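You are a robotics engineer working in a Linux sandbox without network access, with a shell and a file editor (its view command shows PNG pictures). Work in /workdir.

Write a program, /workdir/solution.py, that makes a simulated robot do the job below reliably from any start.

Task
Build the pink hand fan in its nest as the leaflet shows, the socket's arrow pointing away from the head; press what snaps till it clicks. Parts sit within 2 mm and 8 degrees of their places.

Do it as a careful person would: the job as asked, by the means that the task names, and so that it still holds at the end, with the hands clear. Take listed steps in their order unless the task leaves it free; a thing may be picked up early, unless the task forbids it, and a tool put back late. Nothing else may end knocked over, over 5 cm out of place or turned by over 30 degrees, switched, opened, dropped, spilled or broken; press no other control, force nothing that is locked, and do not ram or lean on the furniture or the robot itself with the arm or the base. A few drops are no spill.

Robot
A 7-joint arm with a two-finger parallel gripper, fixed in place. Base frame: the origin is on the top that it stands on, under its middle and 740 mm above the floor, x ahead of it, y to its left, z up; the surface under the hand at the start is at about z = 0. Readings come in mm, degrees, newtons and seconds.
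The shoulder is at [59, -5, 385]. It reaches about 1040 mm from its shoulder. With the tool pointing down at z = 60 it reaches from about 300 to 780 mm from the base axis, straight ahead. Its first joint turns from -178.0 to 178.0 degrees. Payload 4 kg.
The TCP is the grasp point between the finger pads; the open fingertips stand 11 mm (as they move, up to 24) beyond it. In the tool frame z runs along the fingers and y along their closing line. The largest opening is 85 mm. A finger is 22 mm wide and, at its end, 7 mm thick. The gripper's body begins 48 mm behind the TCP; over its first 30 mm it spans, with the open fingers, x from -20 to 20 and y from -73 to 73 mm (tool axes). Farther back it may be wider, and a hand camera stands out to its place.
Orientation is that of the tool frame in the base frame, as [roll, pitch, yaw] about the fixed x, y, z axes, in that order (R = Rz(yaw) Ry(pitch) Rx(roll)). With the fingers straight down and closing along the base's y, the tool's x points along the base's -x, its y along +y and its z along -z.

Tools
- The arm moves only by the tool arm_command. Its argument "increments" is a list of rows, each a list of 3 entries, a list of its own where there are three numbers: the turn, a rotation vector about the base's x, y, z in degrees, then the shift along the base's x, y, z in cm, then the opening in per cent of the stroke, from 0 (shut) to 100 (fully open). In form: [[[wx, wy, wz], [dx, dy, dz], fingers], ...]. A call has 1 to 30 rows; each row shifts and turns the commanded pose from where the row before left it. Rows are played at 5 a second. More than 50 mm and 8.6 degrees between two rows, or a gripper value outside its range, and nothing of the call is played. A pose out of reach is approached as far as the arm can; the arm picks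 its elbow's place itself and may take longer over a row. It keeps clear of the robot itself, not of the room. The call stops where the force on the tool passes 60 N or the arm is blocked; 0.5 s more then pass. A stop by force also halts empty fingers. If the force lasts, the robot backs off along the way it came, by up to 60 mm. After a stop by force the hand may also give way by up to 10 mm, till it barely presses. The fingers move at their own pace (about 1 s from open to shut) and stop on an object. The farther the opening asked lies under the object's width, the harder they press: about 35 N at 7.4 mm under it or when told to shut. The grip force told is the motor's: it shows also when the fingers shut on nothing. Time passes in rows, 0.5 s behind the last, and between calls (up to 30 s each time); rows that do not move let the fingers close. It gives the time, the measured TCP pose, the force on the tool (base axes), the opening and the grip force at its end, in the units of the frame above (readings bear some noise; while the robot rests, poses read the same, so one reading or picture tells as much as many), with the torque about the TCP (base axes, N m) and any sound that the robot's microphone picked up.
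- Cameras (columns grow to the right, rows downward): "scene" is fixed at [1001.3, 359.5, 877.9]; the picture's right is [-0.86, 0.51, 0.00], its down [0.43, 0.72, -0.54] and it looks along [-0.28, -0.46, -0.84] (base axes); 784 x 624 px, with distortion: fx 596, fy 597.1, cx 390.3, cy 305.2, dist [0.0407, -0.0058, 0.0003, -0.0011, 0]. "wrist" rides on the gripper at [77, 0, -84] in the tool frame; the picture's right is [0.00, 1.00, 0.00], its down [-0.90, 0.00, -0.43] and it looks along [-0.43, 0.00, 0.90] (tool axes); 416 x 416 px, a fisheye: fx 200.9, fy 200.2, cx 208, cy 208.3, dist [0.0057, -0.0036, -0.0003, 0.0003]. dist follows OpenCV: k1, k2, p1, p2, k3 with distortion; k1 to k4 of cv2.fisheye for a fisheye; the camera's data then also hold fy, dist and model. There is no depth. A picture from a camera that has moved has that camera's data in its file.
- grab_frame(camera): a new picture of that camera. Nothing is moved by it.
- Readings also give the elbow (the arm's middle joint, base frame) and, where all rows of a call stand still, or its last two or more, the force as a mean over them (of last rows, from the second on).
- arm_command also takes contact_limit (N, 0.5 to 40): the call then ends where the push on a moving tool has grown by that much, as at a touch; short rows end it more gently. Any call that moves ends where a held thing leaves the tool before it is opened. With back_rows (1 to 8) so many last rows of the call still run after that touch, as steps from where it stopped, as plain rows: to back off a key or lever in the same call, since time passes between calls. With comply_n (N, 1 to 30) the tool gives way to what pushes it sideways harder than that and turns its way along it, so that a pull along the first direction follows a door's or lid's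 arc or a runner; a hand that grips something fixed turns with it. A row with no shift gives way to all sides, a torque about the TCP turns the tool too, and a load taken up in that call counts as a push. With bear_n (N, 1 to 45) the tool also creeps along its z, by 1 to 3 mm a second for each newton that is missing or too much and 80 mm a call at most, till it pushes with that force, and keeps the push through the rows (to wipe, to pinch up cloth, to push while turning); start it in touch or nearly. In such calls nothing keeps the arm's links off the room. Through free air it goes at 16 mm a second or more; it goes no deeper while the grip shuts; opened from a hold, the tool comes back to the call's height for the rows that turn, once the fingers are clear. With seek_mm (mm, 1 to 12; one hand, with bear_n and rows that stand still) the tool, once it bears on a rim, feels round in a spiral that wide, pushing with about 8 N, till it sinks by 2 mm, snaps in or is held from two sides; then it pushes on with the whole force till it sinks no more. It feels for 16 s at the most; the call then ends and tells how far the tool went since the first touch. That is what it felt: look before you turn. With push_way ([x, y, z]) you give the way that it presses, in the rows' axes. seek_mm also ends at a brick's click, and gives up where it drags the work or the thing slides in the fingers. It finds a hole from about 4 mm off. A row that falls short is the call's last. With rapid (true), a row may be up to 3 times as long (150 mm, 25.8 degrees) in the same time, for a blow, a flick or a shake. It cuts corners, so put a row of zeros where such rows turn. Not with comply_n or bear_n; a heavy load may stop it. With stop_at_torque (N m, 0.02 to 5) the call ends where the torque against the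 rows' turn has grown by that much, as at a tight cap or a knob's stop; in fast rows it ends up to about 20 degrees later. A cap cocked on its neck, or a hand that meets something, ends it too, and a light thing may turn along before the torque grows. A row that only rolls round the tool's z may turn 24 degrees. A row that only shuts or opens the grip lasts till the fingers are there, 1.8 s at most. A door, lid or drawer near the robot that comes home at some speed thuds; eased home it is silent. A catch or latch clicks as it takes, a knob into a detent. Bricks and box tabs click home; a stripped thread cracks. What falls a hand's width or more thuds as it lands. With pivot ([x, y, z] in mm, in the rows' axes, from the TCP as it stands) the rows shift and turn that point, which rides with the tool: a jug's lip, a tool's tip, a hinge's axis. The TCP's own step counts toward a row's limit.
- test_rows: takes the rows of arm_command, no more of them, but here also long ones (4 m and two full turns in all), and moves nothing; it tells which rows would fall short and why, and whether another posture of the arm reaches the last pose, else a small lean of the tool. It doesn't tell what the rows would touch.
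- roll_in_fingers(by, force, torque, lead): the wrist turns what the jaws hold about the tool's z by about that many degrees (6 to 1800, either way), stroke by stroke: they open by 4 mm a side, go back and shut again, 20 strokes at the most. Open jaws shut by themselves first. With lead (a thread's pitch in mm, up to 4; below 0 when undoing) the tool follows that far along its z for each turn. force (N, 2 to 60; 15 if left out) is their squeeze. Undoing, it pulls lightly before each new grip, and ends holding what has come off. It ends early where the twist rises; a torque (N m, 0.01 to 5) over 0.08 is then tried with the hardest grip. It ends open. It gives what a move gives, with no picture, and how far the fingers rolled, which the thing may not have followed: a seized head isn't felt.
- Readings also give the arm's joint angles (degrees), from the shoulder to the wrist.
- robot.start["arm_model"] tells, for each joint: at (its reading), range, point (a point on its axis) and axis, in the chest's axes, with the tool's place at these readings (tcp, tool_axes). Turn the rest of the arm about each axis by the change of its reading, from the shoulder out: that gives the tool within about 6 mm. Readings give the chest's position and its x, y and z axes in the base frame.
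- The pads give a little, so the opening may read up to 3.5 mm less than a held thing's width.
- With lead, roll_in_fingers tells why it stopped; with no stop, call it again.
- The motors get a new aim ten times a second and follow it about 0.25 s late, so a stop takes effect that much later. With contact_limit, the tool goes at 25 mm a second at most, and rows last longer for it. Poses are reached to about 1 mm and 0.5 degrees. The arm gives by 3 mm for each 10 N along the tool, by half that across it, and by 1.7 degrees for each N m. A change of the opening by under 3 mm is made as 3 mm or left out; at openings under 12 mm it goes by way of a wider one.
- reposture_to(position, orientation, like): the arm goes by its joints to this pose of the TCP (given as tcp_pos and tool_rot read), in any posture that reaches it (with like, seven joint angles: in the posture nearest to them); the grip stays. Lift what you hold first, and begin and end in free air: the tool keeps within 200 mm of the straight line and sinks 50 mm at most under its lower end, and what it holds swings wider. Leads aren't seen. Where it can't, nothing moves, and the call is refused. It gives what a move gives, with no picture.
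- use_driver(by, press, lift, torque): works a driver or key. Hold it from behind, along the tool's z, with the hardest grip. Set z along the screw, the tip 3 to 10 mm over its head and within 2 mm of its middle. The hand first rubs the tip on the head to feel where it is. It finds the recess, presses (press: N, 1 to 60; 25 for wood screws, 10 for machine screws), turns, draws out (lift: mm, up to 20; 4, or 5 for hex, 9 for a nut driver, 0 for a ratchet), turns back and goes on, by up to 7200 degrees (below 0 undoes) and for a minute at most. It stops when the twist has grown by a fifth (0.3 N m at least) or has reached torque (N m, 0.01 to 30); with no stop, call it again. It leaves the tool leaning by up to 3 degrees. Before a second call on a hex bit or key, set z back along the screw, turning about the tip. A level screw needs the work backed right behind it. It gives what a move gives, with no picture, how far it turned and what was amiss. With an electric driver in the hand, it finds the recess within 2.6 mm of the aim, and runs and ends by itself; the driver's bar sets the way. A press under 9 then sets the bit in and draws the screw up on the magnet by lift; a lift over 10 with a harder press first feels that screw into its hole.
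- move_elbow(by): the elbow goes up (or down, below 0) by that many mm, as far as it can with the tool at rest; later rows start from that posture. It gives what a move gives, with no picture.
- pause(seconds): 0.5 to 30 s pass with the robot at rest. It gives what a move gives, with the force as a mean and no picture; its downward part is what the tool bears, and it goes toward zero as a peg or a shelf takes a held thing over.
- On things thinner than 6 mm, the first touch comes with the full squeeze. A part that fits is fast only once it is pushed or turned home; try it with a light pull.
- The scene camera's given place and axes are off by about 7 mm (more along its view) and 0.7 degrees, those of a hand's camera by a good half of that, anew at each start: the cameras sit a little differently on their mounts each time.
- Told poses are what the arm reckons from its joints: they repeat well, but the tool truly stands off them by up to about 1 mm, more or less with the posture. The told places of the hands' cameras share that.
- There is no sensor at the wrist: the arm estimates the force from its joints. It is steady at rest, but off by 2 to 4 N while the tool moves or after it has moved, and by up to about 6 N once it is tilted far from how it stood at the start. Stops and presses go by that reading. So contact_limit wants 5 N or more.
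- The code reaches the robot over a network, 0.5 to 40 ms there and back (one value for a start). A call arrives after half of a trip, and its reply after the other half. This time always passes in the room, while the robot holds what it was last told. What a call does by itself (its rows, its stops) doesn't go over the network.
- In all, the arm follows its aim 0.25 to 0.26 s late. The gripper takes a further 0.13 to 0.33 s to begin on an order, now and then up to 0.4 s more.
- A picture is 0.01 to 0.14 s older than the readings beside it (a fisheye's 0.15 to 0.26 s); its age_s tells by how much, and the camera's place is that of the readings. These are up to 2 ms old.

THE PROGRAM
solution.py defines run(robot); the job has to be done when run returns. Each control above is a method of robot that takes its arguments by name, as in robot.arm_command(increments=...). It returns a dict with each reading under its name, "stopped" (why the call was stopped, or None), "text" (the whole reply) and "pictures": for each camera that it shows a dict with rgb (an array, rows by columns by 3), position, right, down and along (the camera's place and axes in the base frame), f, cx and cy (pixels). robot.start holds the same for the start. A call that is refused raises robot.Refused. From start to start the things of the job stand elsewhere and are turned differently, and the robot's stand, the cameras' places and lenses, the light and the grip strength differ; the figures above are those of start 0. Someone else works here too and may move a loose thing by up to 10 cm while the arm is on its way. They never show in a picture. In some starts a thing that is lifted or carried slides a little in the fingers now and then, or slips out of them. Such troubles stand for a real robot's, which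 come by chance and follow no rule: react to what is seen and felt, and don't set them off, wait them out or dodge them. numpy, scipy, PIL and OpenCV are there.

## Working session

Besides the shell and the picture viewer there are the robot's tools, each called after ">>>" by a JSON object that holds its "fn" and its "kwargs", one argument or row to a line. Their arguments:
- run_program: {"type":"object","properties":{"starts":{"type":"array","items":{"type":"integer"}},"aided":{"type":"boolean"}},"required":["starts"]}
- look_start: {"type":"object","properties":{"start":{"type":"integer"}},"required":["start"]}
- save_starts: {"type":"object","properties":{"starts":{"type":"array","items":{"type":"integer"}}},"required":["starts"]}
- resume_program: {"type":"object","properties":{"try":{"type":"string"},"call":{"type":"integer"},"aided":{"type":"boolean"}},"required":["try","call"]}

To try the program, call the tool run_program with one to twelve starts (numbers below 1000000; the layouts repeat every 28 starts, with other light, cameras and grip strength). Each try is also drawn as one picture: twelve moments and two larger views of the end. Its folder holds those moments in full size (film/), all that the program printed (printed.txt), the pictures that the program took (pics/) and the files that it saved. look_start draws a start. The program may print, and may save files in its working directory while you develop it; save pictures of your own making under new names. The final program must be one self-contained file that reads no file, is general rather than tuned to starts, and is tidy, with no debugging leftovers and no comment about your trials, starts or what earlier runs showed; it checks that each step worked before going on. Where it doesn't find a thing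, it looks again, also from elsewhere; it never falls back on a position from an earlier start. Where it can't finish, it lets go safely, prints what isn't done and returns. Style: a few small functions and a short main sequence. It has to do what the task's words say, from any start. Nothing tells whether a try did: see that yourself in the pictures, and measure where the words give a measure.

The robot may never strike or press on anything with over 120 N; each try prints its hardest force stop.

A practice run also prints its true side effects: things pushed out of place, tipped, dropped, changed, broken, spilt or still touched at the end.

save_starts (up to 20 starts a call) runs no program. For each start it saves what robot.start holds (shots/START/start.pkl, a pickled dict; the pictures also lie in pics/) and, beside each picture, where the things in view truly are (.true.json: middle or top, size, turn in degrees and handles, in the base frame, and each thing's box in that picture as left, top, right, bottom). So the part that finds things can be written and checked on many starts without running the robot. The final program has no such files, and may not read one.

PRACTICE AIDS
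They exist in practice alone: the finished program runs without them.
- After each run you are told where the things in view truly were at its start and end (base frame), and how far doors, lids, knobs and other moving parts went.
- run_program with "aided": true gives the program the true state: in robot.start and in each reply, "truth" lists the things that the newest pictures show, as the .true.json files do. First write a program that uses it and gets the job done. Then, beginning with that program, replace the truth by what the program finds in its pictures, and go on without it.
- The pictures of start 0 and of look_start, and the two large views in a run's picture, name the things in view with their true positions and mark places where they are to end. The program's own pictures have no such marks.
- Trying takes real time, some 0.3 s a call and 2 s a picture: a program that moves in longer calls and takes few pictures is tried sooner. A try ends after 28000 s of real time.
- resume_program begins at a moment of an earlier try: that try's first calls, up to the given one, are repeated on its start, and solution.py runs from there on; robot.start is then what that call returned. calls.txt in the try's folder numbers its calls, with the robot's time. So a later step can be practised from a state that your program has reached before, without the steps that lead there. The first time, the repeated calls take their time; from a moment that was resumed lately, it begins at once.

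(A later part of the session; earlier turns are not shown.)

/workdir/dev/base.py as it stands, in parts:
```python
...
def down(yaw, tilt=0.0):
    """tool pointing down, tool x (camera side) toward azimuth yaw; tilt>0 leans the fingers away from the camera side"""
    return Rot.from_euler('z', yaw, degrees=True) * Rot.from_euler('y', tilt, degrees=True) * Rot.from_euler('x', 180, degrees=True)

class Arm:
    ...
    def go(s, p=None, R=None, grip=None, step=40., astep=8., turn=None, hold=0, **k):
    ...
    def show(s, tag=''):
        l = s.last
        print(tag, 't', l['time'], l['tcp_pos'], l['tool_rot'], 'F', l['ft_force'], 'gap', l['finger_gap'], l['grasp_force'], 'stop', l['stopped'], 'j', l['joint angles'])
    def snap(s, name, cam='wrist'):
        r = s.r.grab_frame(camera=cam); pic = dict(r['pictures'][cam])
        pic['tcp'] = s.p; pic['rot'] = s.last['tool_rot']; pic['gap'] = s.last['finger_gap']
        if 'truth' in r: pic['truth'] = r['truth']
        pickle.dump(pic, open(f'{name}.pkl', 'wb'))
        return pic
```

>>> {"fn": "run_program", "kwargs": {
  "starts": [0],
  "aided": true
}}

```text
start 0: the program ran to its end; ended at 26 s after 24 calls; force stops 0; side effects: none; picture: runs/004_start0/film.png
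truly, at the start (base frame, mm): ribbed handle shell middle [688.0, -318.0, 11.0], turned 93.0 degrees; charging socket block middle [693.0, -428.0, 14.0], turned 93.0 degrees; fan battery cell middle [514.0, -111.0, 9.0], turned 78.0 degrees; switch board middle [618.0, -277.0, 10.0], turned 93.0 degrees; head housing middle [778.0, 170.0, 31.0], turned 94.0 degrees; small motor middle [787.0, 266.0, 19.0], turned 94.0 degrees; front grille middle [649.0, 149.0, 8.0], turned 94.0 degrees; cell clip middle [621.0, -347.0, 11.0], turned 93.0 degrees; button cap middle [624.0, -416.0, 10.0], turned 93.0 degrees; loose impeller middle [723.0, 248.0, 12.0], turned 94.0 degrees; display cap middle [714.0, 156.0, 8.0], turned 94.0 degrees; front ring middle [640.0, 239.0, 9.0], turned 94.0 degrees; handle cover middle [556.0, -349.0, 13.0], turned 93.0 degrees; hand fan leaflet middle [341.0, -136.0, 133.0], turned 89.0 degrees; handle parts tray middle [624.0, -346.0, 7.0], turned 93.0 degrees
truly, at the end (base frame, mm): ribbed handle shell middle [688.0, -318.0, 11.0], turned 93.0 degrees; charging socket block middle [693.0, -428.0, 14.0], turned 93.0 degrees; fan battery cell middle [514.0, -111.0, 9.0], turned 78.0 degrees; switch board middle [618.0, -277.0, 10.0], turned 93.0 degrees; head housing middle [778.0, 170.0, 31.0], turned 94.0 degrees; small motor middle [787.0, 266.0, 19.0], turned 94.0 degrees; front grille middle [649.0, 149.0, 8.0], turned 94.0 degrees; cell clip middle [621.0, -347.0, 11.0], turned 93.0 degrees; button cap middle [624.0, -416.0, 10.0], turned 93.0 degrees; loose impeller middle [723.0, 248.0, 12.0], turned 94.0 degrees; display cap middle [714.0, 156.0, 8.0], turned 94.0 degrees; front ring middle [640.0, 239.0, 9.0], turned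 94.0 degrees; handle cover middle [556.0, -349.0, 13.0], turned 93.0 degrees; hand fan leaflet middle [341.0, -136.0, 133.0], turned 89.0 degrees; boxed wrist strap middle [334.0, 246.0, 14.0], turned 90.0 degrees; boxed wrist strap middle [263.0, 246.0, 14.0], turned 90.0 degrees

joints allow a turn about the tool's z of: [30.0, -360.0]
chest position: [-0.1, -0.2, 384.7]
chest axes: [[1.0, 0.0, 0.0], [0.0, 1.0, 0.0], [0.0, 0.0, 1.0]]
{'stopped': None, 'time': 2.1, 'tcp_pos': [599.9, -136.1, 350.0], 'tool_rot': [-180.0, 0.0, 179.9], 'ft_force': [-1.5, -0.6, 1.5], 'moment': [0.03, -0.34, 0.21], 'finger_gap': 85.1, 'grasp_force': 0.1, 'joint angles': [-0.6, 37.4, 27.0, 66.4, -16.3, 79.7, -154.5], 'elbow': [318.0, -8.9, 717.0], "joints allow a turn about the tool's z of": [30.0, -360.0], 'chest position': [-0.1, -0.2, 384.7], 'chest axes': [[1.0, 0.0, 0.0], [0.0, 1.0, 0.0], [0.0, 0.0, 1.0]], 'pictures': []}
 t 2.1 [599.9, -136.1, 350.0] [-180.0, 0.0, 179.9] F [-1.5, -0.6, 1.5] gap 85.1 0.1 stop None j [-0.6, 37.4, 27.0, 66.4, -16.3, 79.7, -154.5]
 t 5.7 [600.2, -136.0, 350.3] [179.8, 0.0, -90.3] F [-1.1, -0.2, -0.2] gap 85.1 0.0 stop None j [-10.6, 36.4, 7.2, 65.4, -4.4, 78.6, -73.1]
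 t 8.7 [599.8, -136.3, 350.0] [179.8, 0.0, 0.2] F [-0.1, 0.3, 0.3] gap 85.1 0.0 stop None j [-21.5, 37.2, -14.5, 65.2, 9.1, 78.5, 8.3]
L_all t 11.3 [479.8, -137.8, 249.1] [179.8, 38.1, -1.3] F [-1.1, 1.3, 0.5] gap 85.1 0.0 stop None j [-16.9, 55.1, -8.8, 60.7, 12.7, 102.5, 6.7]
L_0_-140 t 13.2 [353.5, -276.6, 249.3] [179.9, 38.0, -1.2] F [0.4, 1.6, 0.7] gap 85.1 0.0 stop None j [-34.2, 46.6, -7.3, 79.2, 21.2, 90.1, 19.6]
L_0_0 t 14.9 [356.6, -136.4, 249.0] [-179.8, 37.9, -0.9] F [0.1, 0.8, 2.2] gap 85.1 0.0 stop None j [-22.7, 41.2, -10.4, 91.4, 13.7, 85.9, 5.8]
L_0_140 t 16.6 [359.9, 3.8, 248.8] [-179.8, 38.3, -0.8] F [-1.5, 0.1, 2.1] gap 85.1 0.1 stop None j [-9.7, 40.5, -15.2, 94.5, 5.9, 84.5, -8.8]
L_1_140 t 18.1 [397.1, 2.6, 172.8] [179.8, 37.9, -1.0] F [-0.3, 0.8, 1.8] gap 85.1 0.0 stop None j [-8.0, 51.1, -13.3, 89.0, 7.5, 79.1, -9.0]
L_1_0 t 19.9 [394.9, -137.1, 173.8] [-179.9, 37.9, -1.0] F [-0.4, 1.6, 1.3] gap 85.1 0.1 stop None j [-20.2, 51.9, -8.9, 85.3, 14.0, 81.3, 4.5]
L_1_-140 t 21.6 [393.1, -277.1, 173.4] [180.0, 37.9, -1.0] F [-0.8, 0.4, 0.5] gap 85.1 0.0 stop None j [-31.4, 56.8, -6.0, 72.8, 20.4, 86.5, 17.6]
L_2_-140 t 22.9 [428.5, -277.8, 101.4] [-179.8, 38.2, -0.9] F [-1.2, 0.7, 2.1] gap 85.1 0.1 stop None j [-29.2, 67.4, -5.3, 63.2, 19.7, 86.0, 16.7]
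L_2_0 t 24.6 [430.8, -136.8, 102.8] [179.9, 38.2, -1.1] F [-0.8, 0.6, 1.3] gap 85.1 0.1 stop None j [-18.9, 62.6, -9.1, 76.4, 15.1, 80.0, 3.0]
L_2_140 t 26.4 [433.8, 2.3, 101.7] [-179.8, 37.9, -0.9] F [-0.7, 1.6, -0.5] gap 85.1 0.1 stop None j [-7.0, 61.7, -12.2, 80.2, 8.5, 77.3, -8.3]
```

```bash
cd /workdir; ls runs/004_start0 runs/004_start0/pics; head -c 2500 runs/004_start0/printed.txt; cat runs/004_start0/calls.txt | head -5
cat > dev/vis.py <<'EOF'
import numpy as np, cv2, pickle
def load(f): return pickle.load(open(f,'rb'))
def project(pic, P):
    P=np.asarray(P,float); d=P-np.asarray(pic['position'])
    x=d@np.asarray(pic['right']); y=d@np.asarray(pic['down']); z=d@np.asarray(pic['along'])
    k=pic['dist']
    if pic['model']=='fisheye':
        r=np.hypot(x,y)+1e-9; th=np.arctan2(r,z); t2=th*th
        s=th*(1+t2*(k[0]+t2*(k[1]+t2*(k[2]+t2*k[3]))))/r
        u,v=x*s,y*s
    else:
        x=x/z;y=y/z;r2=x*x+y*y; s=1+r2*(k[0]+r2*(k[1]+r2*k[4]))
        u=x*s+2*k[2]*x*y+k[3]*(r2+2*x*x); v=y*s+k[2]*(r2+2*y*y)+2*k[3]*x*y
    return np.stack([pic['cx']+pic['f']*u,pic['cy']+pic['fy']*v],-1)
def plane(pic,o,u,v,w,h,res):
    a=(np.arange(int(w/res))+.5)*res-w/2; b=(np.arange(int(h/res))+.5)*res-h/2
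    P=np.asarray(o,float)+a[None,:,None]*np.asarray(u)+b[:,None,None]*np.asarray(v)
    m=project(pic,P).astype(np.float32)
    return cv2.remap(pic['rgb'],m[...,0],m[...,1],cv2.INTER_CUBIC)
def save(f,im): cv2.imwrite(f,im[...,::-1])
EOF
python3 -c "
import sys; sys.path.insert(0,'dev')
from vis import *
import glob
yaw=-1.0
n=np.array([np.cos(np.radians(yaw)),np.sin(np.radians(yaw)),0]); u=np.array([-n[1],n[0],0]); z=np.array([0,0,1.])
foot=np.array([341,-136,0])+96*n
up=-0.45*n+0.89*z
D='runs/004_start0/'
save('v/L.png',plane(load(D+'L_all.pkl'),foot+150*up,u,-up,460,330,.35))
for j,vv in enumerate((225,140,60)):
  for uu in (-140,0,140):
    save(f'v/L{j}_{uu}.png',plane(load(D+f'L_{j}_{uu}.pkl'),foot+vv*up+uu*u,u,-up,190,140,.15))
"
```

```text
runs/004_start0:
L_0_-140.pkl
L_0_0.pkl
L_0_140.pkl
L_1_-140.pkl
L_1_0.pkl
L_1_140.pkl
L_2_-140.pkl
L_2_0.pkl
L_2_140.pkl
L_all.pkl
calls.txt
film
film.png
pics
printed.txt
solution.py

runs/004_start0/pics:
000_scene.json
000_scene.png
000_wrist.json
000_wrist.png
008_wrist.json
008_wrist.png
010_wrist.json
010_wrist.png
012_wrist.json
012_wrist.png
015_wrist.json
015_wrist.png
017_wrist.json
017_wrist.png
019_wrist.json
019_wrist.png
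021_wrist.json
021_wrist.png
024_wrist.json
024_wrist.png
026_wrist.json
026_wrist.png
028_wrist.json
028_wrist.png
1.7789292335510254
time: 2.1
tcp_pos: [599.9, -136.1, 350.0]
tool_rot: [-180.0, 0.0, 179.9]
ft_force: [-1.5, -0.6, 1.5]
moment: [0.03, -0.34, 0.21]
finger_gap: 85.1
grasp_force: 0.1
joint angles: [-0.6, 37.4, 27.0, 66.4, -16.3, 79.7, -154.5]
elbow: [318.0, -8.9, 717.0]
joints allow a turn about the tool's z of: [30.0, -360.0]
chest position: [-0.1, -0.2, 384.7]
chest axes: [[1.0, 0.0, 0.0], [0.0, 1.0, 0.0], [0.0, 0.0, 1.0]]
{'stopped': None, 'time': 2.1, 'tcp_pos': [599.9, -136.1, 350.0], 'tool_rot': [-180.0, 0.0, 179.9], 'ft_force': [-1.5, -0.6, 1.5], 'moment': [0.03, -0.34, 0.21], 'finger_gap': 85.1, 'grasp_force': 0.1, 'joint angles': [-0.6, 37.4, 27.0, 66.4, -16.3, 79.7, -154.5], 'elbow': [318.0, -8.9, 717.0], "joints allow a turn about the tool's z of": [30.0, -360.0], 'chest position': [-0.1, -0.2, 384.7], 'chest axes': [[1.0, 0.0, 0.0], [0.0, 1.0, 0.0], [0.0, 0.0, 1.0]], 'pictures': []}
 t 2.1 [599.9, -136.1, 350.0] [-180.0, 0.0, 179.9] F [-1.5, -0.6, 1.5] gap 85.1 0.1 stop None j [-0.6, 37.4, 27.0, 66.4, -16.3, 79.7, -154.5]
 t 5.7 [600.2, -136.0, 350.3] [179.8, 0.0, -90.3] F [-1.1, -0.2, -0.2] gap 85.1 0.0 stop None j [-10.6, 36.4, 7.2, 65.4, -4.4, 78.6, -73.1]
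 t 8.7 [599.8, -136.3, 350.0] [179.8, 0.0, 0.2] F [-0.1, 0.3, 0.3] gap 85.1 0.0 stop None j [-21.5, 37.2, -14.5, 65.2, 9.1, 78.5, 8.3]
L_all t 11.3 [479.8, -137.8, 249.1] [179.8, 38.1, -1.3] F [-1.1, 1.3, 0.5] gap 85.1 0.0 stop None j [-16.9, 55.1, -8.8, 60.7, 12.7, 102.5, 6.7]
L_0_-140 t 13.2 [353.5, -276.6, 249.3] [179.9, 38.0, -1.2] F [0.4, 1.6, 0.7] gap 85.1 0.0 stop None j [-34.2, 46.6, -7.3, 79.2, 21.2, 90.1, 19.6]
L_0_0 t 14.9 [356.6, -136.4, 249.0] [-179.8, 37.9, -0.9] F [0.1, 0.8, 2.2] gap 85.1 0.0 stop None j [-22.7, 41.2, -10.4, 91.4, 13.7, 85.9, 5.8]
L_0_140 t 16.6 [359.9, 3.8, 248.8] [-179.8, 38.3, -0.8] F [-1.5, 0.1, 2.1] gap 85.1 0.1 stop None j [-9.7, 40.5, -15.2, 94.5, 5.9, 84.5, -8.8]
L_1_140 t 18.1 [397.1, 2.6, 172.8] [179.8, 37.9, -1.0] F [-0.3, 0.8, 1.8] gap 85.1 0.0 stop None j [-8.0, 51.1, -13.3, 89.0, 7.5, 79.1, -9.0]
L_1_0 t 19.9 [394.9, -137.1, 173.8] [-179.9, 37.9, -1.0] F [-0.4, 1.6, 1.3] gap 85.1 0.1 stop None j [-20.2, 51.9, -8.9, 85.3, 14.0, 81.3, 4.5]
L_1_-140 t 21.6 [393.1, -277.1, 173.4] [180.0, 37.9, -1.0] F [-0.8, 0.4, 0.5] gap 85.1 0.0 stop None j [-31.4, 56.8, -6.0, 72.8, 20.4, 86.5, 17.6]
L_2_-140 t 22.9 [428.5, -277.8, 101.4] [-179.8, 38.2, -0.9] F [-1.2, 0.7, 2.1] gap 85.1 0.1 stop None j [-29.2, 67.4, -5.3, 63.2, 19.7, 86.0, 16.7]
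L_2_0 t 24.6 [430.1 2.1 s arm_command
2 5.7 s arm_command
3 8.7 s arm_command
4 9.3 s arm_command
5 11.3 s arm_command
```

View /workdir/v/L.png

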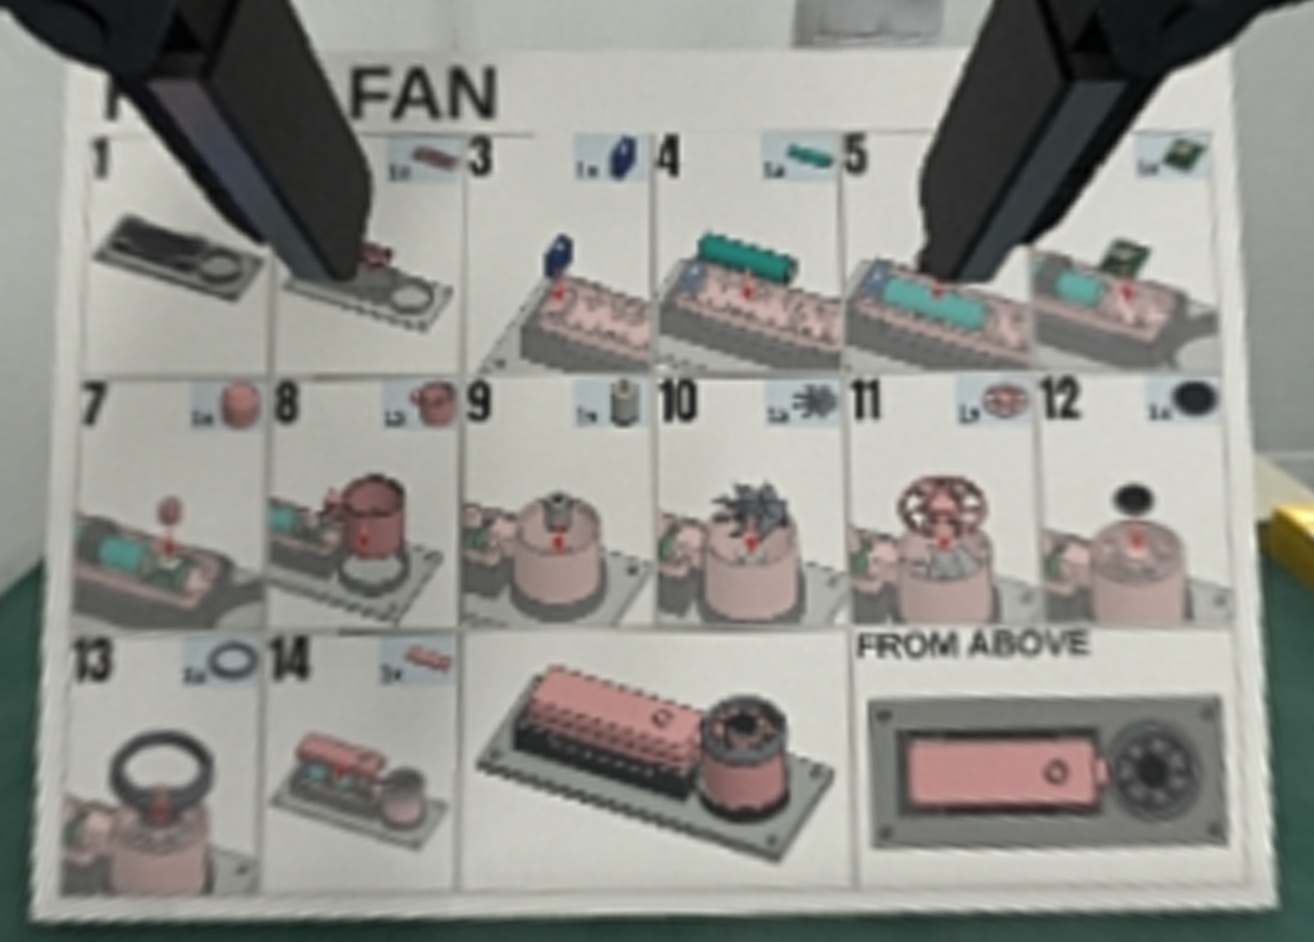

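```bash
cd /workdir; python3 -c "
import cv2, numpy as np
for j in range(3):
    cv2.imwrite(f'v/Lrow{j}.png', np.hstack([cv2.resize(cv2.imread(f'v/L{j}_{u}.png'),None,fx=.52,fy=.52,interpolation=cv2.INTER_AREA) for u in (-140,0,140)]))
cv2.imwrite('v/Lall.png',np.vstack([cv2.imread(f'v/Lrow{j}.png') for j in range(3)]))
"
```

```text
(no output)
```

View /workdir/v/Lall.png

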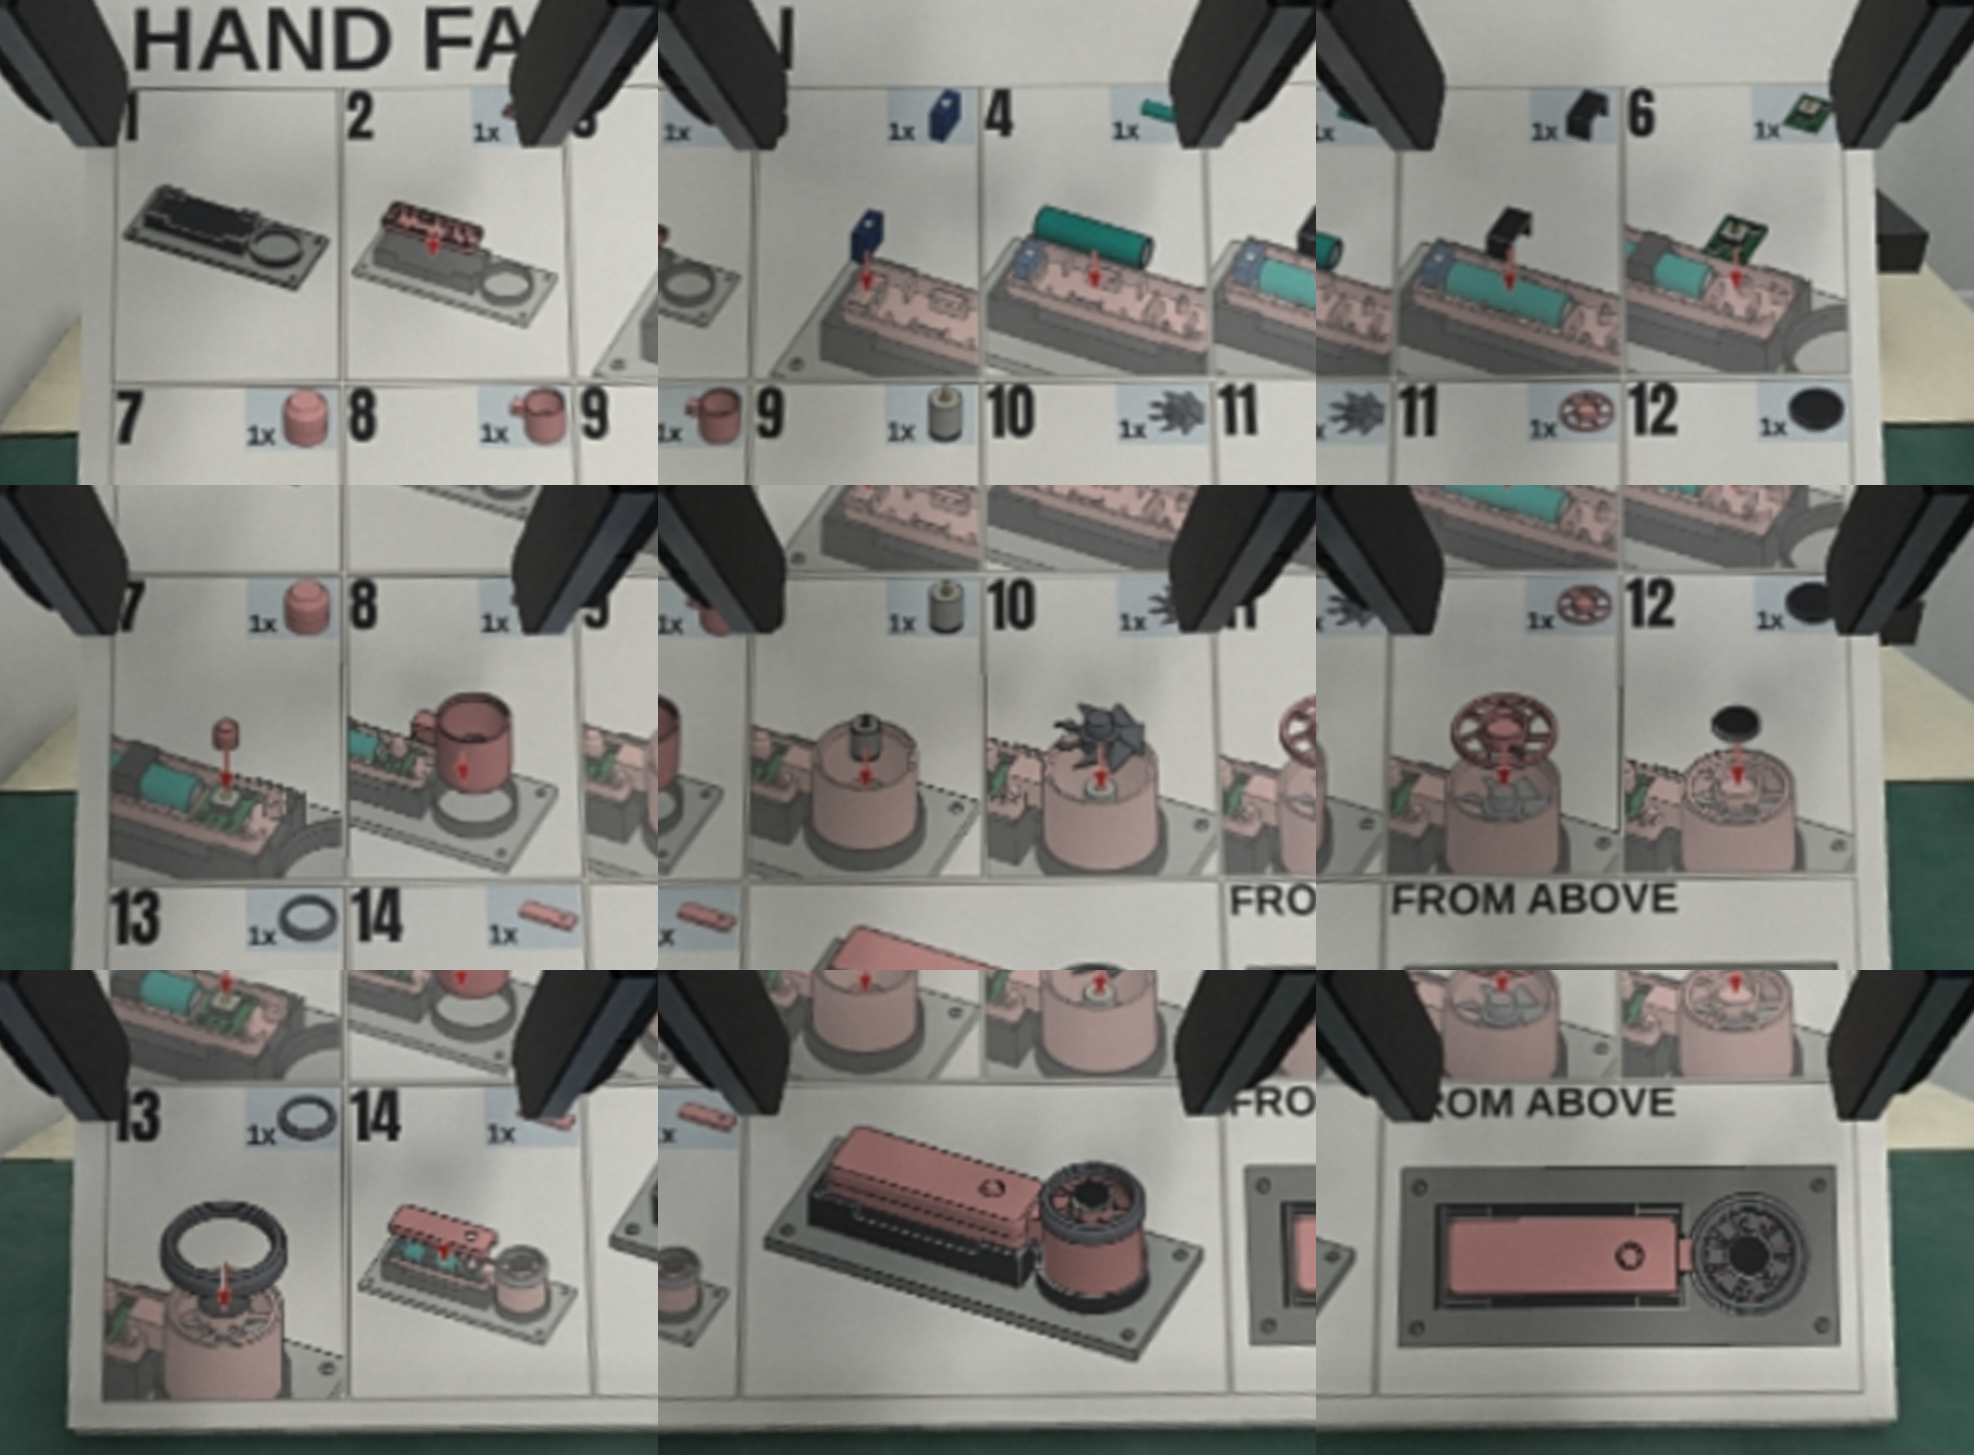

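```bash
cd /workdir; python3 -c "
import sys; sys.path.insert(0,'dev')
from vis import *
s=load('shots/0/start.pkl')
im=plane(s['pictures']['scene'],[650,-50,4],[0,1,0],[1,0,0],900,450,.6)
save('v/a.png',im)
"
```

```text
(no output)
```

View /workdir/v/a.png

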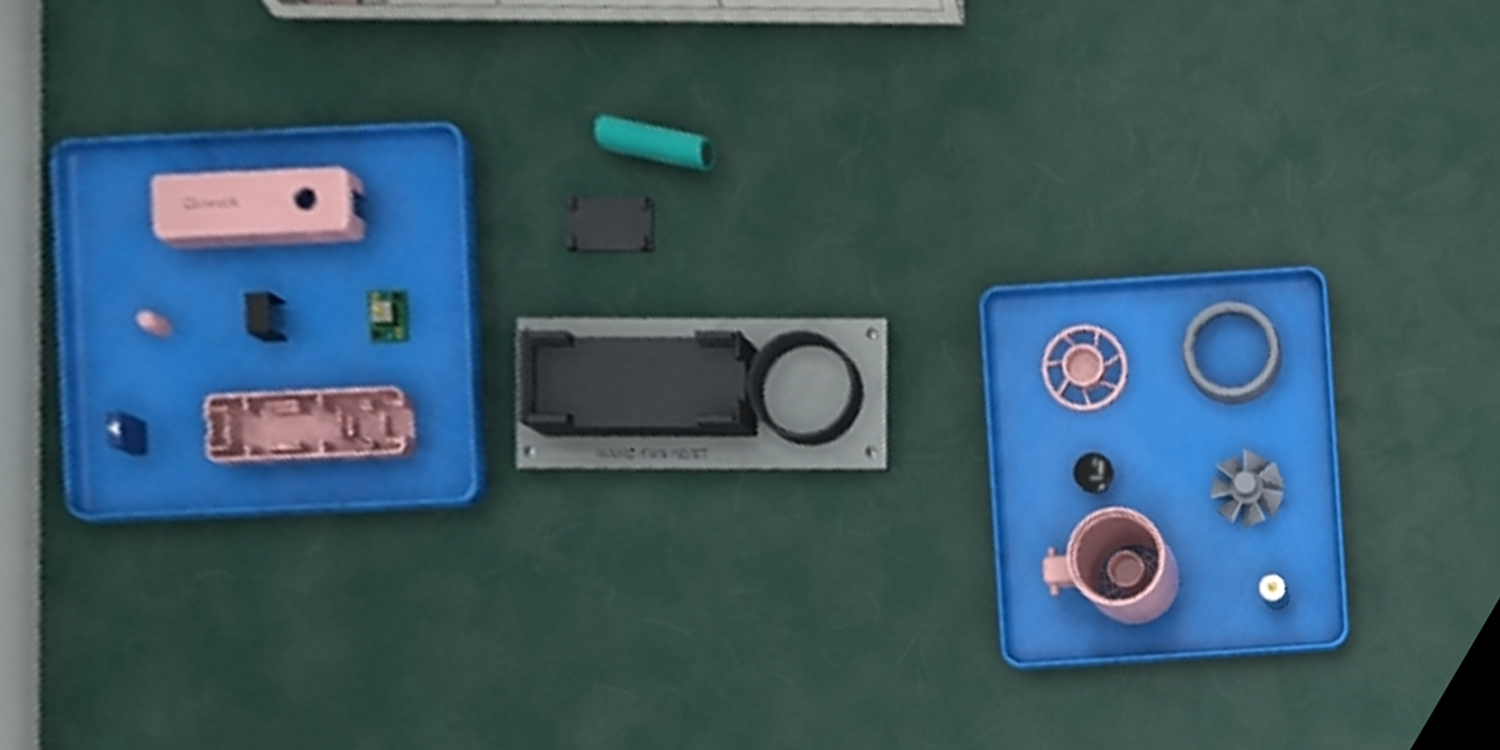

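```bash
cd /workdir; cat >> dev/vis.py <<'EOF'
def rays(pic, uv):
    uv=np.asarray(uv,float); u=(uv[...,0]-pic['cx'])/pic['f']; v=(uv[...,1]-pic['cy'])/pic['fy']; k=pic['dist']
    if pic['model']=='fisheye':
        rd=np.hypot(u,v)+1e-12; th=rd.copy()
        for _ in range(6):
            t2=th*th; th=rd/(1+t2*(k[0]+t2*(k[1]+t2*(k[2]+t2*k[3]))))
        x,y,z=u/rd*np.sin(th),v/rd*np.sin(th),np.cos(th)
    else:
        x,y=u.copy(),v.copy()
        for _ in range(8):
            r2=x*x+y*y; s=1+r2*(k[0]+r2*(k[1]+r2*k[4]))
            x,y=(u-2*k[2]*x*y-k[3]*(r2+2*x*x))/s,(v-k[2]*(r2+2*y*y)-2*k[3]*x*y)/s
        z=np.ones_like(x)
    d=x[...,None]*np.asarray(pic['right'])+y[...,None]*np.asarray(pic['down'])+z[...,None]*np.asarray(pic['along'])
    return d/np.linalg.norm(d,axis=-1,keepdims=True)
def onplane(pic,uv,z):
    d=rays(pic,uv); o=np.asarray(pic['position']); return o+d*((z-o[2])/d[...,2])[...,None]
EOF
python3 -c "
import sys; sys.path.insert(0,'dev')
from vis import *
p=load('shots/0/start.pkl')['pictures']['scene']
print(onplane(p,[[0,522],[235,398]],-740), onplane(p,[[163,235],[400,140],[355,622]],0))
"
cat > dev/e2.py <<'EOF'
def run(robot):
    a = Arm(robot)
    T={t['name']:t for t in robot.start['truth']} if isinstance(robot.start['truth'],list) else None
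    print(robot.start['truth'])
    def view(target,yaw,h,name,tilt=0,off=40):
        R=down(yaw,tilt)
        p=np.array([target[0],target[1],h])-off*np.array([np.cos(np.radians(yaw)),np.sin(np.radians(yaw)),0])
        w=(R*a.R.inv()).as_rotvec(degrees=True)
        a.go(p,R,hold=1); a.show(name); a.snap(name)
    things=dict(cover=(556,-349,45),clip=(621,-347,45),button=(624,-416,45),block=(693,-428,45),shell=(688,-318,45),board=(618,-277,45),nest1=(661,-130,65),nest2=(661,-80,65),nest3=(661,-20,65),
      grille=(649,149,80),cap=(714,156,80),housing=(778,170,80),motor=(787,266,80),imp=(723,248,50),ring=(640,239,50))
    a.go([560,-300,200])
    for k,t in things.items(): view(t,180,t[2],f'A_{k}',off=60)
    for k in list(things)[::-1]: t=things[k]; view(t,180,t[2],f'B_{k}',off=0)
    a.go([560,-300,120]); a.go(turn=-25)
    a.show()
    a.go([600,-200,120]); a.go(turn=25); a.go(turn=90); a.go(turn=90); a.go(turn=90);a.show()
    for k,t in things.items(): view(t,90,t[2],f'C_{k}',off=0)
EOF
cat dev/base.py dev/e2.py > solution.py
```

```text
[[1667.48857984 -480.85405769 -740.        ]
 [1022.0557796  -491.02477417 -740.        ]] [[ 998.12072596 -479.55555813    0.        ]
 [ 480.21506055 -472.92598592    0.        ]
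 [1000.20684102  268.99750957    0.        ]]
```

```bash
cd /workdir; python3 -c "
import json,pickle,numpy as np
names=['ribbed handle shell','charging socket block','fan battery cell','cell clip','switch board','button cap','head housing','small motor','loose impeller','front grille','display cap','front ring','handle cover']
print('   ',' '.join(f'{n.split()[-1][:8]:>9}' for n in names))
for i in range(28):
    t={}
    for c in ('scene','wrist'):
        for x in json.load(open(f'shots/{i}/pics/000_{c}.true.json'))['things']: t[x['name']]=x
    row=[]
    for n in names:
        if n not in t: row.append('        -'); continue
        c=t[n]['centre']; rel=(t[n]['yaw']-np.degrees(np.arctan2(c[1],c[0]))+180)%360-180
        row.append(f'{np.hypot(c[0],c[1]):4.0f}/{rel:4.0f}')
    print(f'{i:3d}',' '.join(row))
"

```

```text
        shell     block      cell      clip     board       cap   housing     motor  impeller    grille       cap      ring     cover
  0  758/ 118  815/ 125  526/  90  711/ 122  677/ 117  750/ 127  796/  82  831/  75  764/  75  666/  81  731/  82  683/  74  656/ 125
  1  696/ 111  744/ 119  459/ 100  644/ 116  617/ 110  678/ 121  696/  49  772/  44  719/  41  595/  41  642/  46  663/  36  586/ 119
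  2  751/ 110  795/ 118  465/  85  697/ 114  672/ 109  729/ 119  736/  83  768/  76  703/  76  605/  82  670/  83  621/  74  638/ 116
  3  801/ 110  844/ 117  571/ 114  747/ 113  723/ 108  778/ 118  733/ 103  734/  95  670/  97  611/ 106  672/ 105  589/  98  688/ 116
  4  716/-162  821/-164  607/-160  763/-158  699/-156  829/-160  298/-116  255/ -98  322/ -99  422/-110  361/-113  404/ -97  790/-153
  5  753/ 114  804/ 121  514/  98  702/ 118  672/ 113  739/ 123  690/  76  733/  69  668/  68  561/  74  624/  75  590/  65  646/ 121
  6  716/ 108  757/ 116  564/  94  660/ 112  637/ 106  690/ 117  775/  91  794/  84  728/  85  646/  92  710/  92  646/  84  601/ 114
  7  720/ 105  756/ 113  537/  49  663/ 109  643/ 103  688/ 114  697/  64  757/  58  695/  56  577/  59  634/  62  625/  52  601/ 111
  8  752/ 114  803/ 121  534/  82  701/ 118  671/ 113  737/ 123  764/  84  794/  77  728/  77  633/  84  698/  84  646/  76  645/ 121
  9  708/ 113  758/ 121  463/  78  658/ 118  628/ 112  693/ 123  759/  64  818/  59  755/  57  638/  60  696/  63  684/  54  601/ 120
 10  673/ 109  715/ 117  466/  86  618/ 113  595/ 107  649/ 119  719/  58  784/  53  725/  51  604/  53  658/  56  661/  46  558/ 116
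 11  766/ 110  812/ 118  559/ 112  714/ 114  688/ 109  746/ 119  793/  97  802/  90  736/  91  666/  99  729/  98  654/  91  656/ 117
 12  787/ 103  820/ 111  566/  77  728/ 106  711/ 101  751/ 112  808/  82  841/  75  775/  75  678/  81  742/  82  694/  74  666/ 108
 13  738/ 109  781/ 117  564/  94  683/ 113  659/ 108  714/ 118  749/  53  820/  48  764/  45  641/  46  690/  50  704/  41  624/ 116
 14  801/ 114  851/ 121  628/ 103  751/ 118  721/ 113  785/ 122  779/  64  838/  59  776/  57  658/  60  717/  63  706/  54  694/ 120
 15  777/ 110  821/ 117  521/  81  723/ 114  698/ 109  754/ 119  794/  94  807/  88  742/  88  667/  96  731/  96  658/  89  664/ 116
 16  716/ 108  757/ 116  590/  87  660/ 112  637/ 106  690/ 117  810/  77  850/  71  785/  71  680/  76  744/  77  705/  69  601/ 114
 17  810/ 115  862/ 122  595/  83  760/ 119  729/ 114  796/ 123  769/  90  788/  83  722/  84  639/  92  704/  91  639/  84  703/ 121
 18  791/ 120  851/ 126  577/ 112  746/ 124  710/ 119  787/ 128  709/  52  782/  47  726/  45  603/  46  653/  50  666/  40  693/ 127
 19  735/ 106  772/ 114  551/  93  677/ 110  658/ 104  703/ 115  771/  97  780/  90  716/  91  645/ 100  708/  99  633/  92  617/ 112
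 20  734/ 104  769/ 112  543/  90  676/ 108  658/ 102  701/ 113  793/  46  872/  42  819/  39  696/  39  740/  43  766/  34  614/ 110
 21  735/ 113  784/ 120  560/  73  684/ 117  655/ 111  718/ 122  703/  83  735/  76  669/  76  573/  83  637/  83  588/  74  627/ 119
 22  707/ 112  755/ 120  518/  82  654/ 117  627/ 111  688/ 122  681/  50  756/  45  702/  42  578/  42  625/  47  646/  37  597/ 119
 23  718/ 105  753/ 113  523/  90  660/ 108  641/ 102  685/ 114  803/  64  861/  59  799/  58  682/  61  740/  63  728/  54  599/ 110
 24  730/ 111  777/ 118  478/ 101  678/ 115  652/ 109  710/ 120  747/  72  795/  66  731/  65  620/  70  682/  71  654/  62  620/ 117
 25  770/ 116  824/ 122  547/ 111  721/ 120  689/ 115  759/ 124  638/  75  681/  68  616/  66  509/  73  572/  74  540/  63  665/ 122
 26  753/ 115  806/ 122  538/ 116  704/ 120  672/ 114  741/ 124  773/  89  796/  82  729/  82  643/  90  708/  89  646/  82  648/ 122
 27  693/ 115  747/ 123  532/ 106  644/ 120  613/ 114  682/ 125  740/  97  750/  90  685/  91  613/ 100  677/  98  602/  91  590/ 123
```

```bash
cd /workdir; cat > dev/e2.py <<'EOF'
def run(robot):
    a = Arm(robot)
    def view(target,yaw,h,name,tilt=0,off=40):
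        R=down(yaw,tilt)
        p=np.array([target[0],target[1],h])-off*np.array([np.cos(np.radians(yaw)),np.sin(np.radians(yaw)),0])
        a.go(p,R,hold=1); a.show(name); a.snap(name)
    H=dict(cover=(556,-349,40),clip=(621,-347,40),button=(624,-416,40),block=(693,-428,40),shell=(688,-318,40),board=(618,-277,40))
    N=dict(nest1=(661,-150,60),nest2=(661,-80,60),nest3=(661,-20,60))
    G=dict(grille=(649,149,40),cap=(714,156,80),housing=(778,170,80),motor=(787,266,80),imp=(723,248,50),ring=(640,239,40))
    a.go([560,-200,200])
    for k in ('cover','clip','shell','board'): t=H[k]; view((t[0],max(t[1],-330)),180,t[2],f'A_{k}',off=-30 if k!='shell' else 0)
    a.go([600,-200,120])
    for k,t in N.items(): view(t,180,t[2],f'A_{k}',off=0);  view(t,180,t[2],f'B_{k}',off=77)
    a.go([660,60,120])
    for k,t in G.items(): 
        a.go([a.p[0],a.p[1],90]); view(t,180,90,f'B_{k}',off=max(0,60-max(0,np.hypot(*t[:2])-700)),tilt=0 if np.hypot(*t[:2])<770 else -15)
    a.go([600,0,150],down(180)); a.go(turn=90); a.go(turn=90); a.go(turn=90);a.show()
    a.go([600,-250,120])
    for k,t in H.items(): view(t,90,t[2],f'C_{k}',off=0 if k!='block' else -40)
    a.go([620,-300,100])
    for k,t in N.items(): view(t,90,t[2],f'C_{k}',off=40)
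    a.go([620,50,100])
    for k in ('grille','ring','cap','imp'): t=G[k]; view(t,90,80,f'C_{k}',off=60)
    a.go([600,0,150]); a.go(turn=-90)
    for k,t in G.items(): view(t,0,80,f'D_{k}',off=77)
    a.go([600,0,150])
    for k,t in N.items(): view(t,0,t[2],f'D_{k}',off=30)
    a.go([600,-250,100])
    for k in ('shell','board','clip','cover'): t=H[k]; view((t[0],max(t[1],-330)),0,40,f'D_{k}',off=77)
EOF
cat dev/base.py dev/e2.py > solution.py
```

```text
(no output)
```

>>> {"fn": "run_program", "kwargs": {
  "starts": [0],
  "aided": true
}}

```text
start 0: the program ran to its end; ended at 93 s after 104 calls; force stops 0; side effects: none; picture: runs/005_start0/film.png
truly, at the start (base frame, mm): ribbed handle shell middle [688.0, -318.0, 11.0], turned 93.0 degrees; charging socket block middle [693.0, -428.0, 14.0], turned 93.0 degrees; fan battery cell middle [514.0, -111.0, 9.0], turned 78.0 degrees; switch board middle [618.0, -277.0, 10.0], turned 93.0 degrees; head housing middle [778.0, 170.0, 31.0], turned 94.0 degrees; small motor middle [787.0, 266.0, 19.0], turned 94.0 degrees; front grille middle [649.0, 149.0, 8.0], turned 94.0 degrees; cell clip middle [621.0, -347.0, 11.0], turned 93.0 degrees; button cap middle [624.0, -416.0, 10.0], turned 93.0 degrees; loose impeller middle [723.0, 248.0, 12.0], turned 94.0 degrees; display cap middle [714.0, 156.0, 8.0], turned 94.0 degrees; front ring middle [640.0, 239.0, 9.0], turned 94.0 degrees; handle cover middle [556.0, -349.0, 13.0], turned 93.0 degrees; hand fan leaflet middle [341.0, -136.0, 133.0], turned 89.0 degrees; handle parts tray middle [624.0, -346.0, 7.0], turned 93.0 degrees
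truly, at the end (base frame, mm): ribbed handle shell middle [688.0, -318.0, 11.0], turned 93.0 degrees; charging socket block middle [693.0, -428.0, 14.0], turned 93.0 degrees; fan battery cell middle [514.0, -111.0, 9.0], turned 78.0 degrees; switch board middle [618.0, -277.0, 10.0], turned 93.0 degrees; head housing middle [778.0, 170.0, 31.0], turned 94.0 degrees; small motor middle [787.0, 266.0, 19.0], turned 94.0 degrees; front grille middle [649.0, 149.0, 8.0], turned 94.0 degrees; cell clip middle [621.0, -347.0, 11.0], turned 93.0 degrees; button cap middle [624.0, -416.0, 10.0], turned 93.0 degrees; loose impeller middle [723.0, 248.0, 12.0], turned 94.0 degrees; display cap middle [714.0, 156.0, 8.0], turned 94.0 degrees; front ring middle [640.0, 239.0, 9.0], turned 94.0 degrees; handle cover middle [556.0, -349.0, 13.0], turned 93.0 degrees; handle parts tray middle [624.0, -346.0, 7.0], turned 93.0 degrees; hand fan leaflet middle [341.0, -136.0, 133.0], turned 89.0 degrees
.1 0.1 stop None j [22.8, 78.7, 69.3, 72.1, -72.1, 74.2, 134.5]
C_grille t 58.8 [648.6, 89.0, 79.7] [179.8, 0.1, 90.2] F [0.0, -0.4, 1.4] gap 85.1 0.0 stop None j [38.1, 76.6, 70.0, 74.6, -71.2, 74.8, 121.9]
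C_ring t 60.1 [640.7, 178.6, 80.2] [-179.8, -0.2, 90.0] F [-0.1, -0.5, -0.8] gap 85.1 0.0 stop None j [44.8, 76.9, 69.2, 70.8, -70.3, 75.7, 111.0]
C_cap t 62.1 [714.6, 96.8, 80.6] [-179.9, 0.0, 90.0] F [-1.8, -1.6, -0.3] gap 85.1 0.0 stop None j [30.0, 80.0, 69.3, 53.8, -69.4, 79.8, 110.0]
C_imp t 64.2 [722.9, 186.9, 79.2] [-179.9, 0.0, 90.0] F [0.1, 0.8, 1.4] gap 85.1 0.0 stop None j [33.2, 82.0, 69.2, 42.8, -69.2, 82.3, 96.7]
D_grille t 70.5 [571.7, 149.6, 80.1] [179.9, 0.1, 0.0] F [-1.8, -0.8, -1.9] gap 85.1 0.1 stop None j [53.0, 80.0, 79.6, 89.7, -79.7, 79.8, 34.9]
D_cap t 71.8 [637.2, 155.5, 79.9] [180.0, 0.0, 0.0] F [-0.2, 0.7, 1.8] gap 85.1 0.0 stop None j [45.8, 81.7, 79.1, 73.7, -78.9, 82.0, 26.3]
D_housing t 73.1 [700.7, 170.2, 80.4] [180.0, 0.0, 0.0] F [-0.1, 0.4, 0.8] gap 85.1 0.0 stop None j [37.7, 83.8, 79.0, 53.5, -78.4, 84.9, 14.7]
D_motor t 74.5 [710.2, 265.7, 79.8] [180.0, 0.0, 0.0] F [-0.8, 0.5, 0.8] gap 85.1 0.0 stop None j [38.1, 85.5, 78.8, 36.3, -78.3, 87.1, -2.5]
D_imp t 76.4 [646.5, 249.0, 79.8] [180.0, 0.0, 0.0] F [0.3, 0.7, -0.2] gap 85.1 0.0 stop None j [49.3, 82.9, 78.9, 62.3, -78.4, 83.6, 11.6]
D_ring t 77.7 [562.7, 238.9, 80.7] [-180.0, -0.1, 0.0] F [0.2, 0.3, 0.6] gap 85.1 0.1 stop None j [60.2, 80.4, 79.4, 84.5, -79.4, 80.4, 22.5]
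D_nest1 t 81.5 [630.8, -150.1, 59.2] [180.0, 0.0, 0.0] F [-0.5, 2.2, 0.1] gap 85.1 0.1 stop None j [16.5, 82.7, 77.2, 75.7, -79.7, 79.6, 57.5]
D_nest2 t 82.6 [630.7, -79.6, 60.4] [179.9, -0.1, 0.0] F [-0.5, -1.0, -0.1] gap 85.1 0.1 stop None j [24.7, 82.2, 77.3, 79.5, -79.8, 78.9, 52.9]
D_nest3 t 84.5 [630.9, -20.1, 59.9] [-179.8, -0.1, 0.0] F [0.5, 0.8, 0.2] gap 85.1 0.0 stop None j [30.9, 82.1, 77.2, 80.7, -80.1, 78.8, 48.0]
D_shell t 89.0 [611.5, -319.4, 41.1] [-179.8, -0.1, 0.0] F [-1.0, 0.0, 0.2] gap 85.1 0.0 stop None j [-4.3, 85.7, 76.4, 61.9, -79.8, 80.3, 64.8]
D_board t 90.3 [540.4, -277.2, 40.0] [179.9, 0.2, 0.1] F [-1.4, 0.7, -0.2] gap 85.1 0.0 stop None j [4.2, 83.1, 75.5, 84.3, -81.2, 76.4, 78.3]
D_clip t 91.6 [544.0, -330.3, 39.6] [179.9, -0.1, 0.1] F [0.7, 0.8, -1.0] gap 85.1 0.2 stop None j [-2.8, 84.3, 76.3, 76.8, -81.2, 78.0, 78.1]
D_cover t 92.7 [478.9, -329.7, 40.8] [-179.9, 0.1, -0.3] F [0.8, -0.8, 1.1] gap 85.1 0.0 stop None j [-2.2, 82.8, 76.1, 89.4, -82.4, 76.4, 89.6]
```

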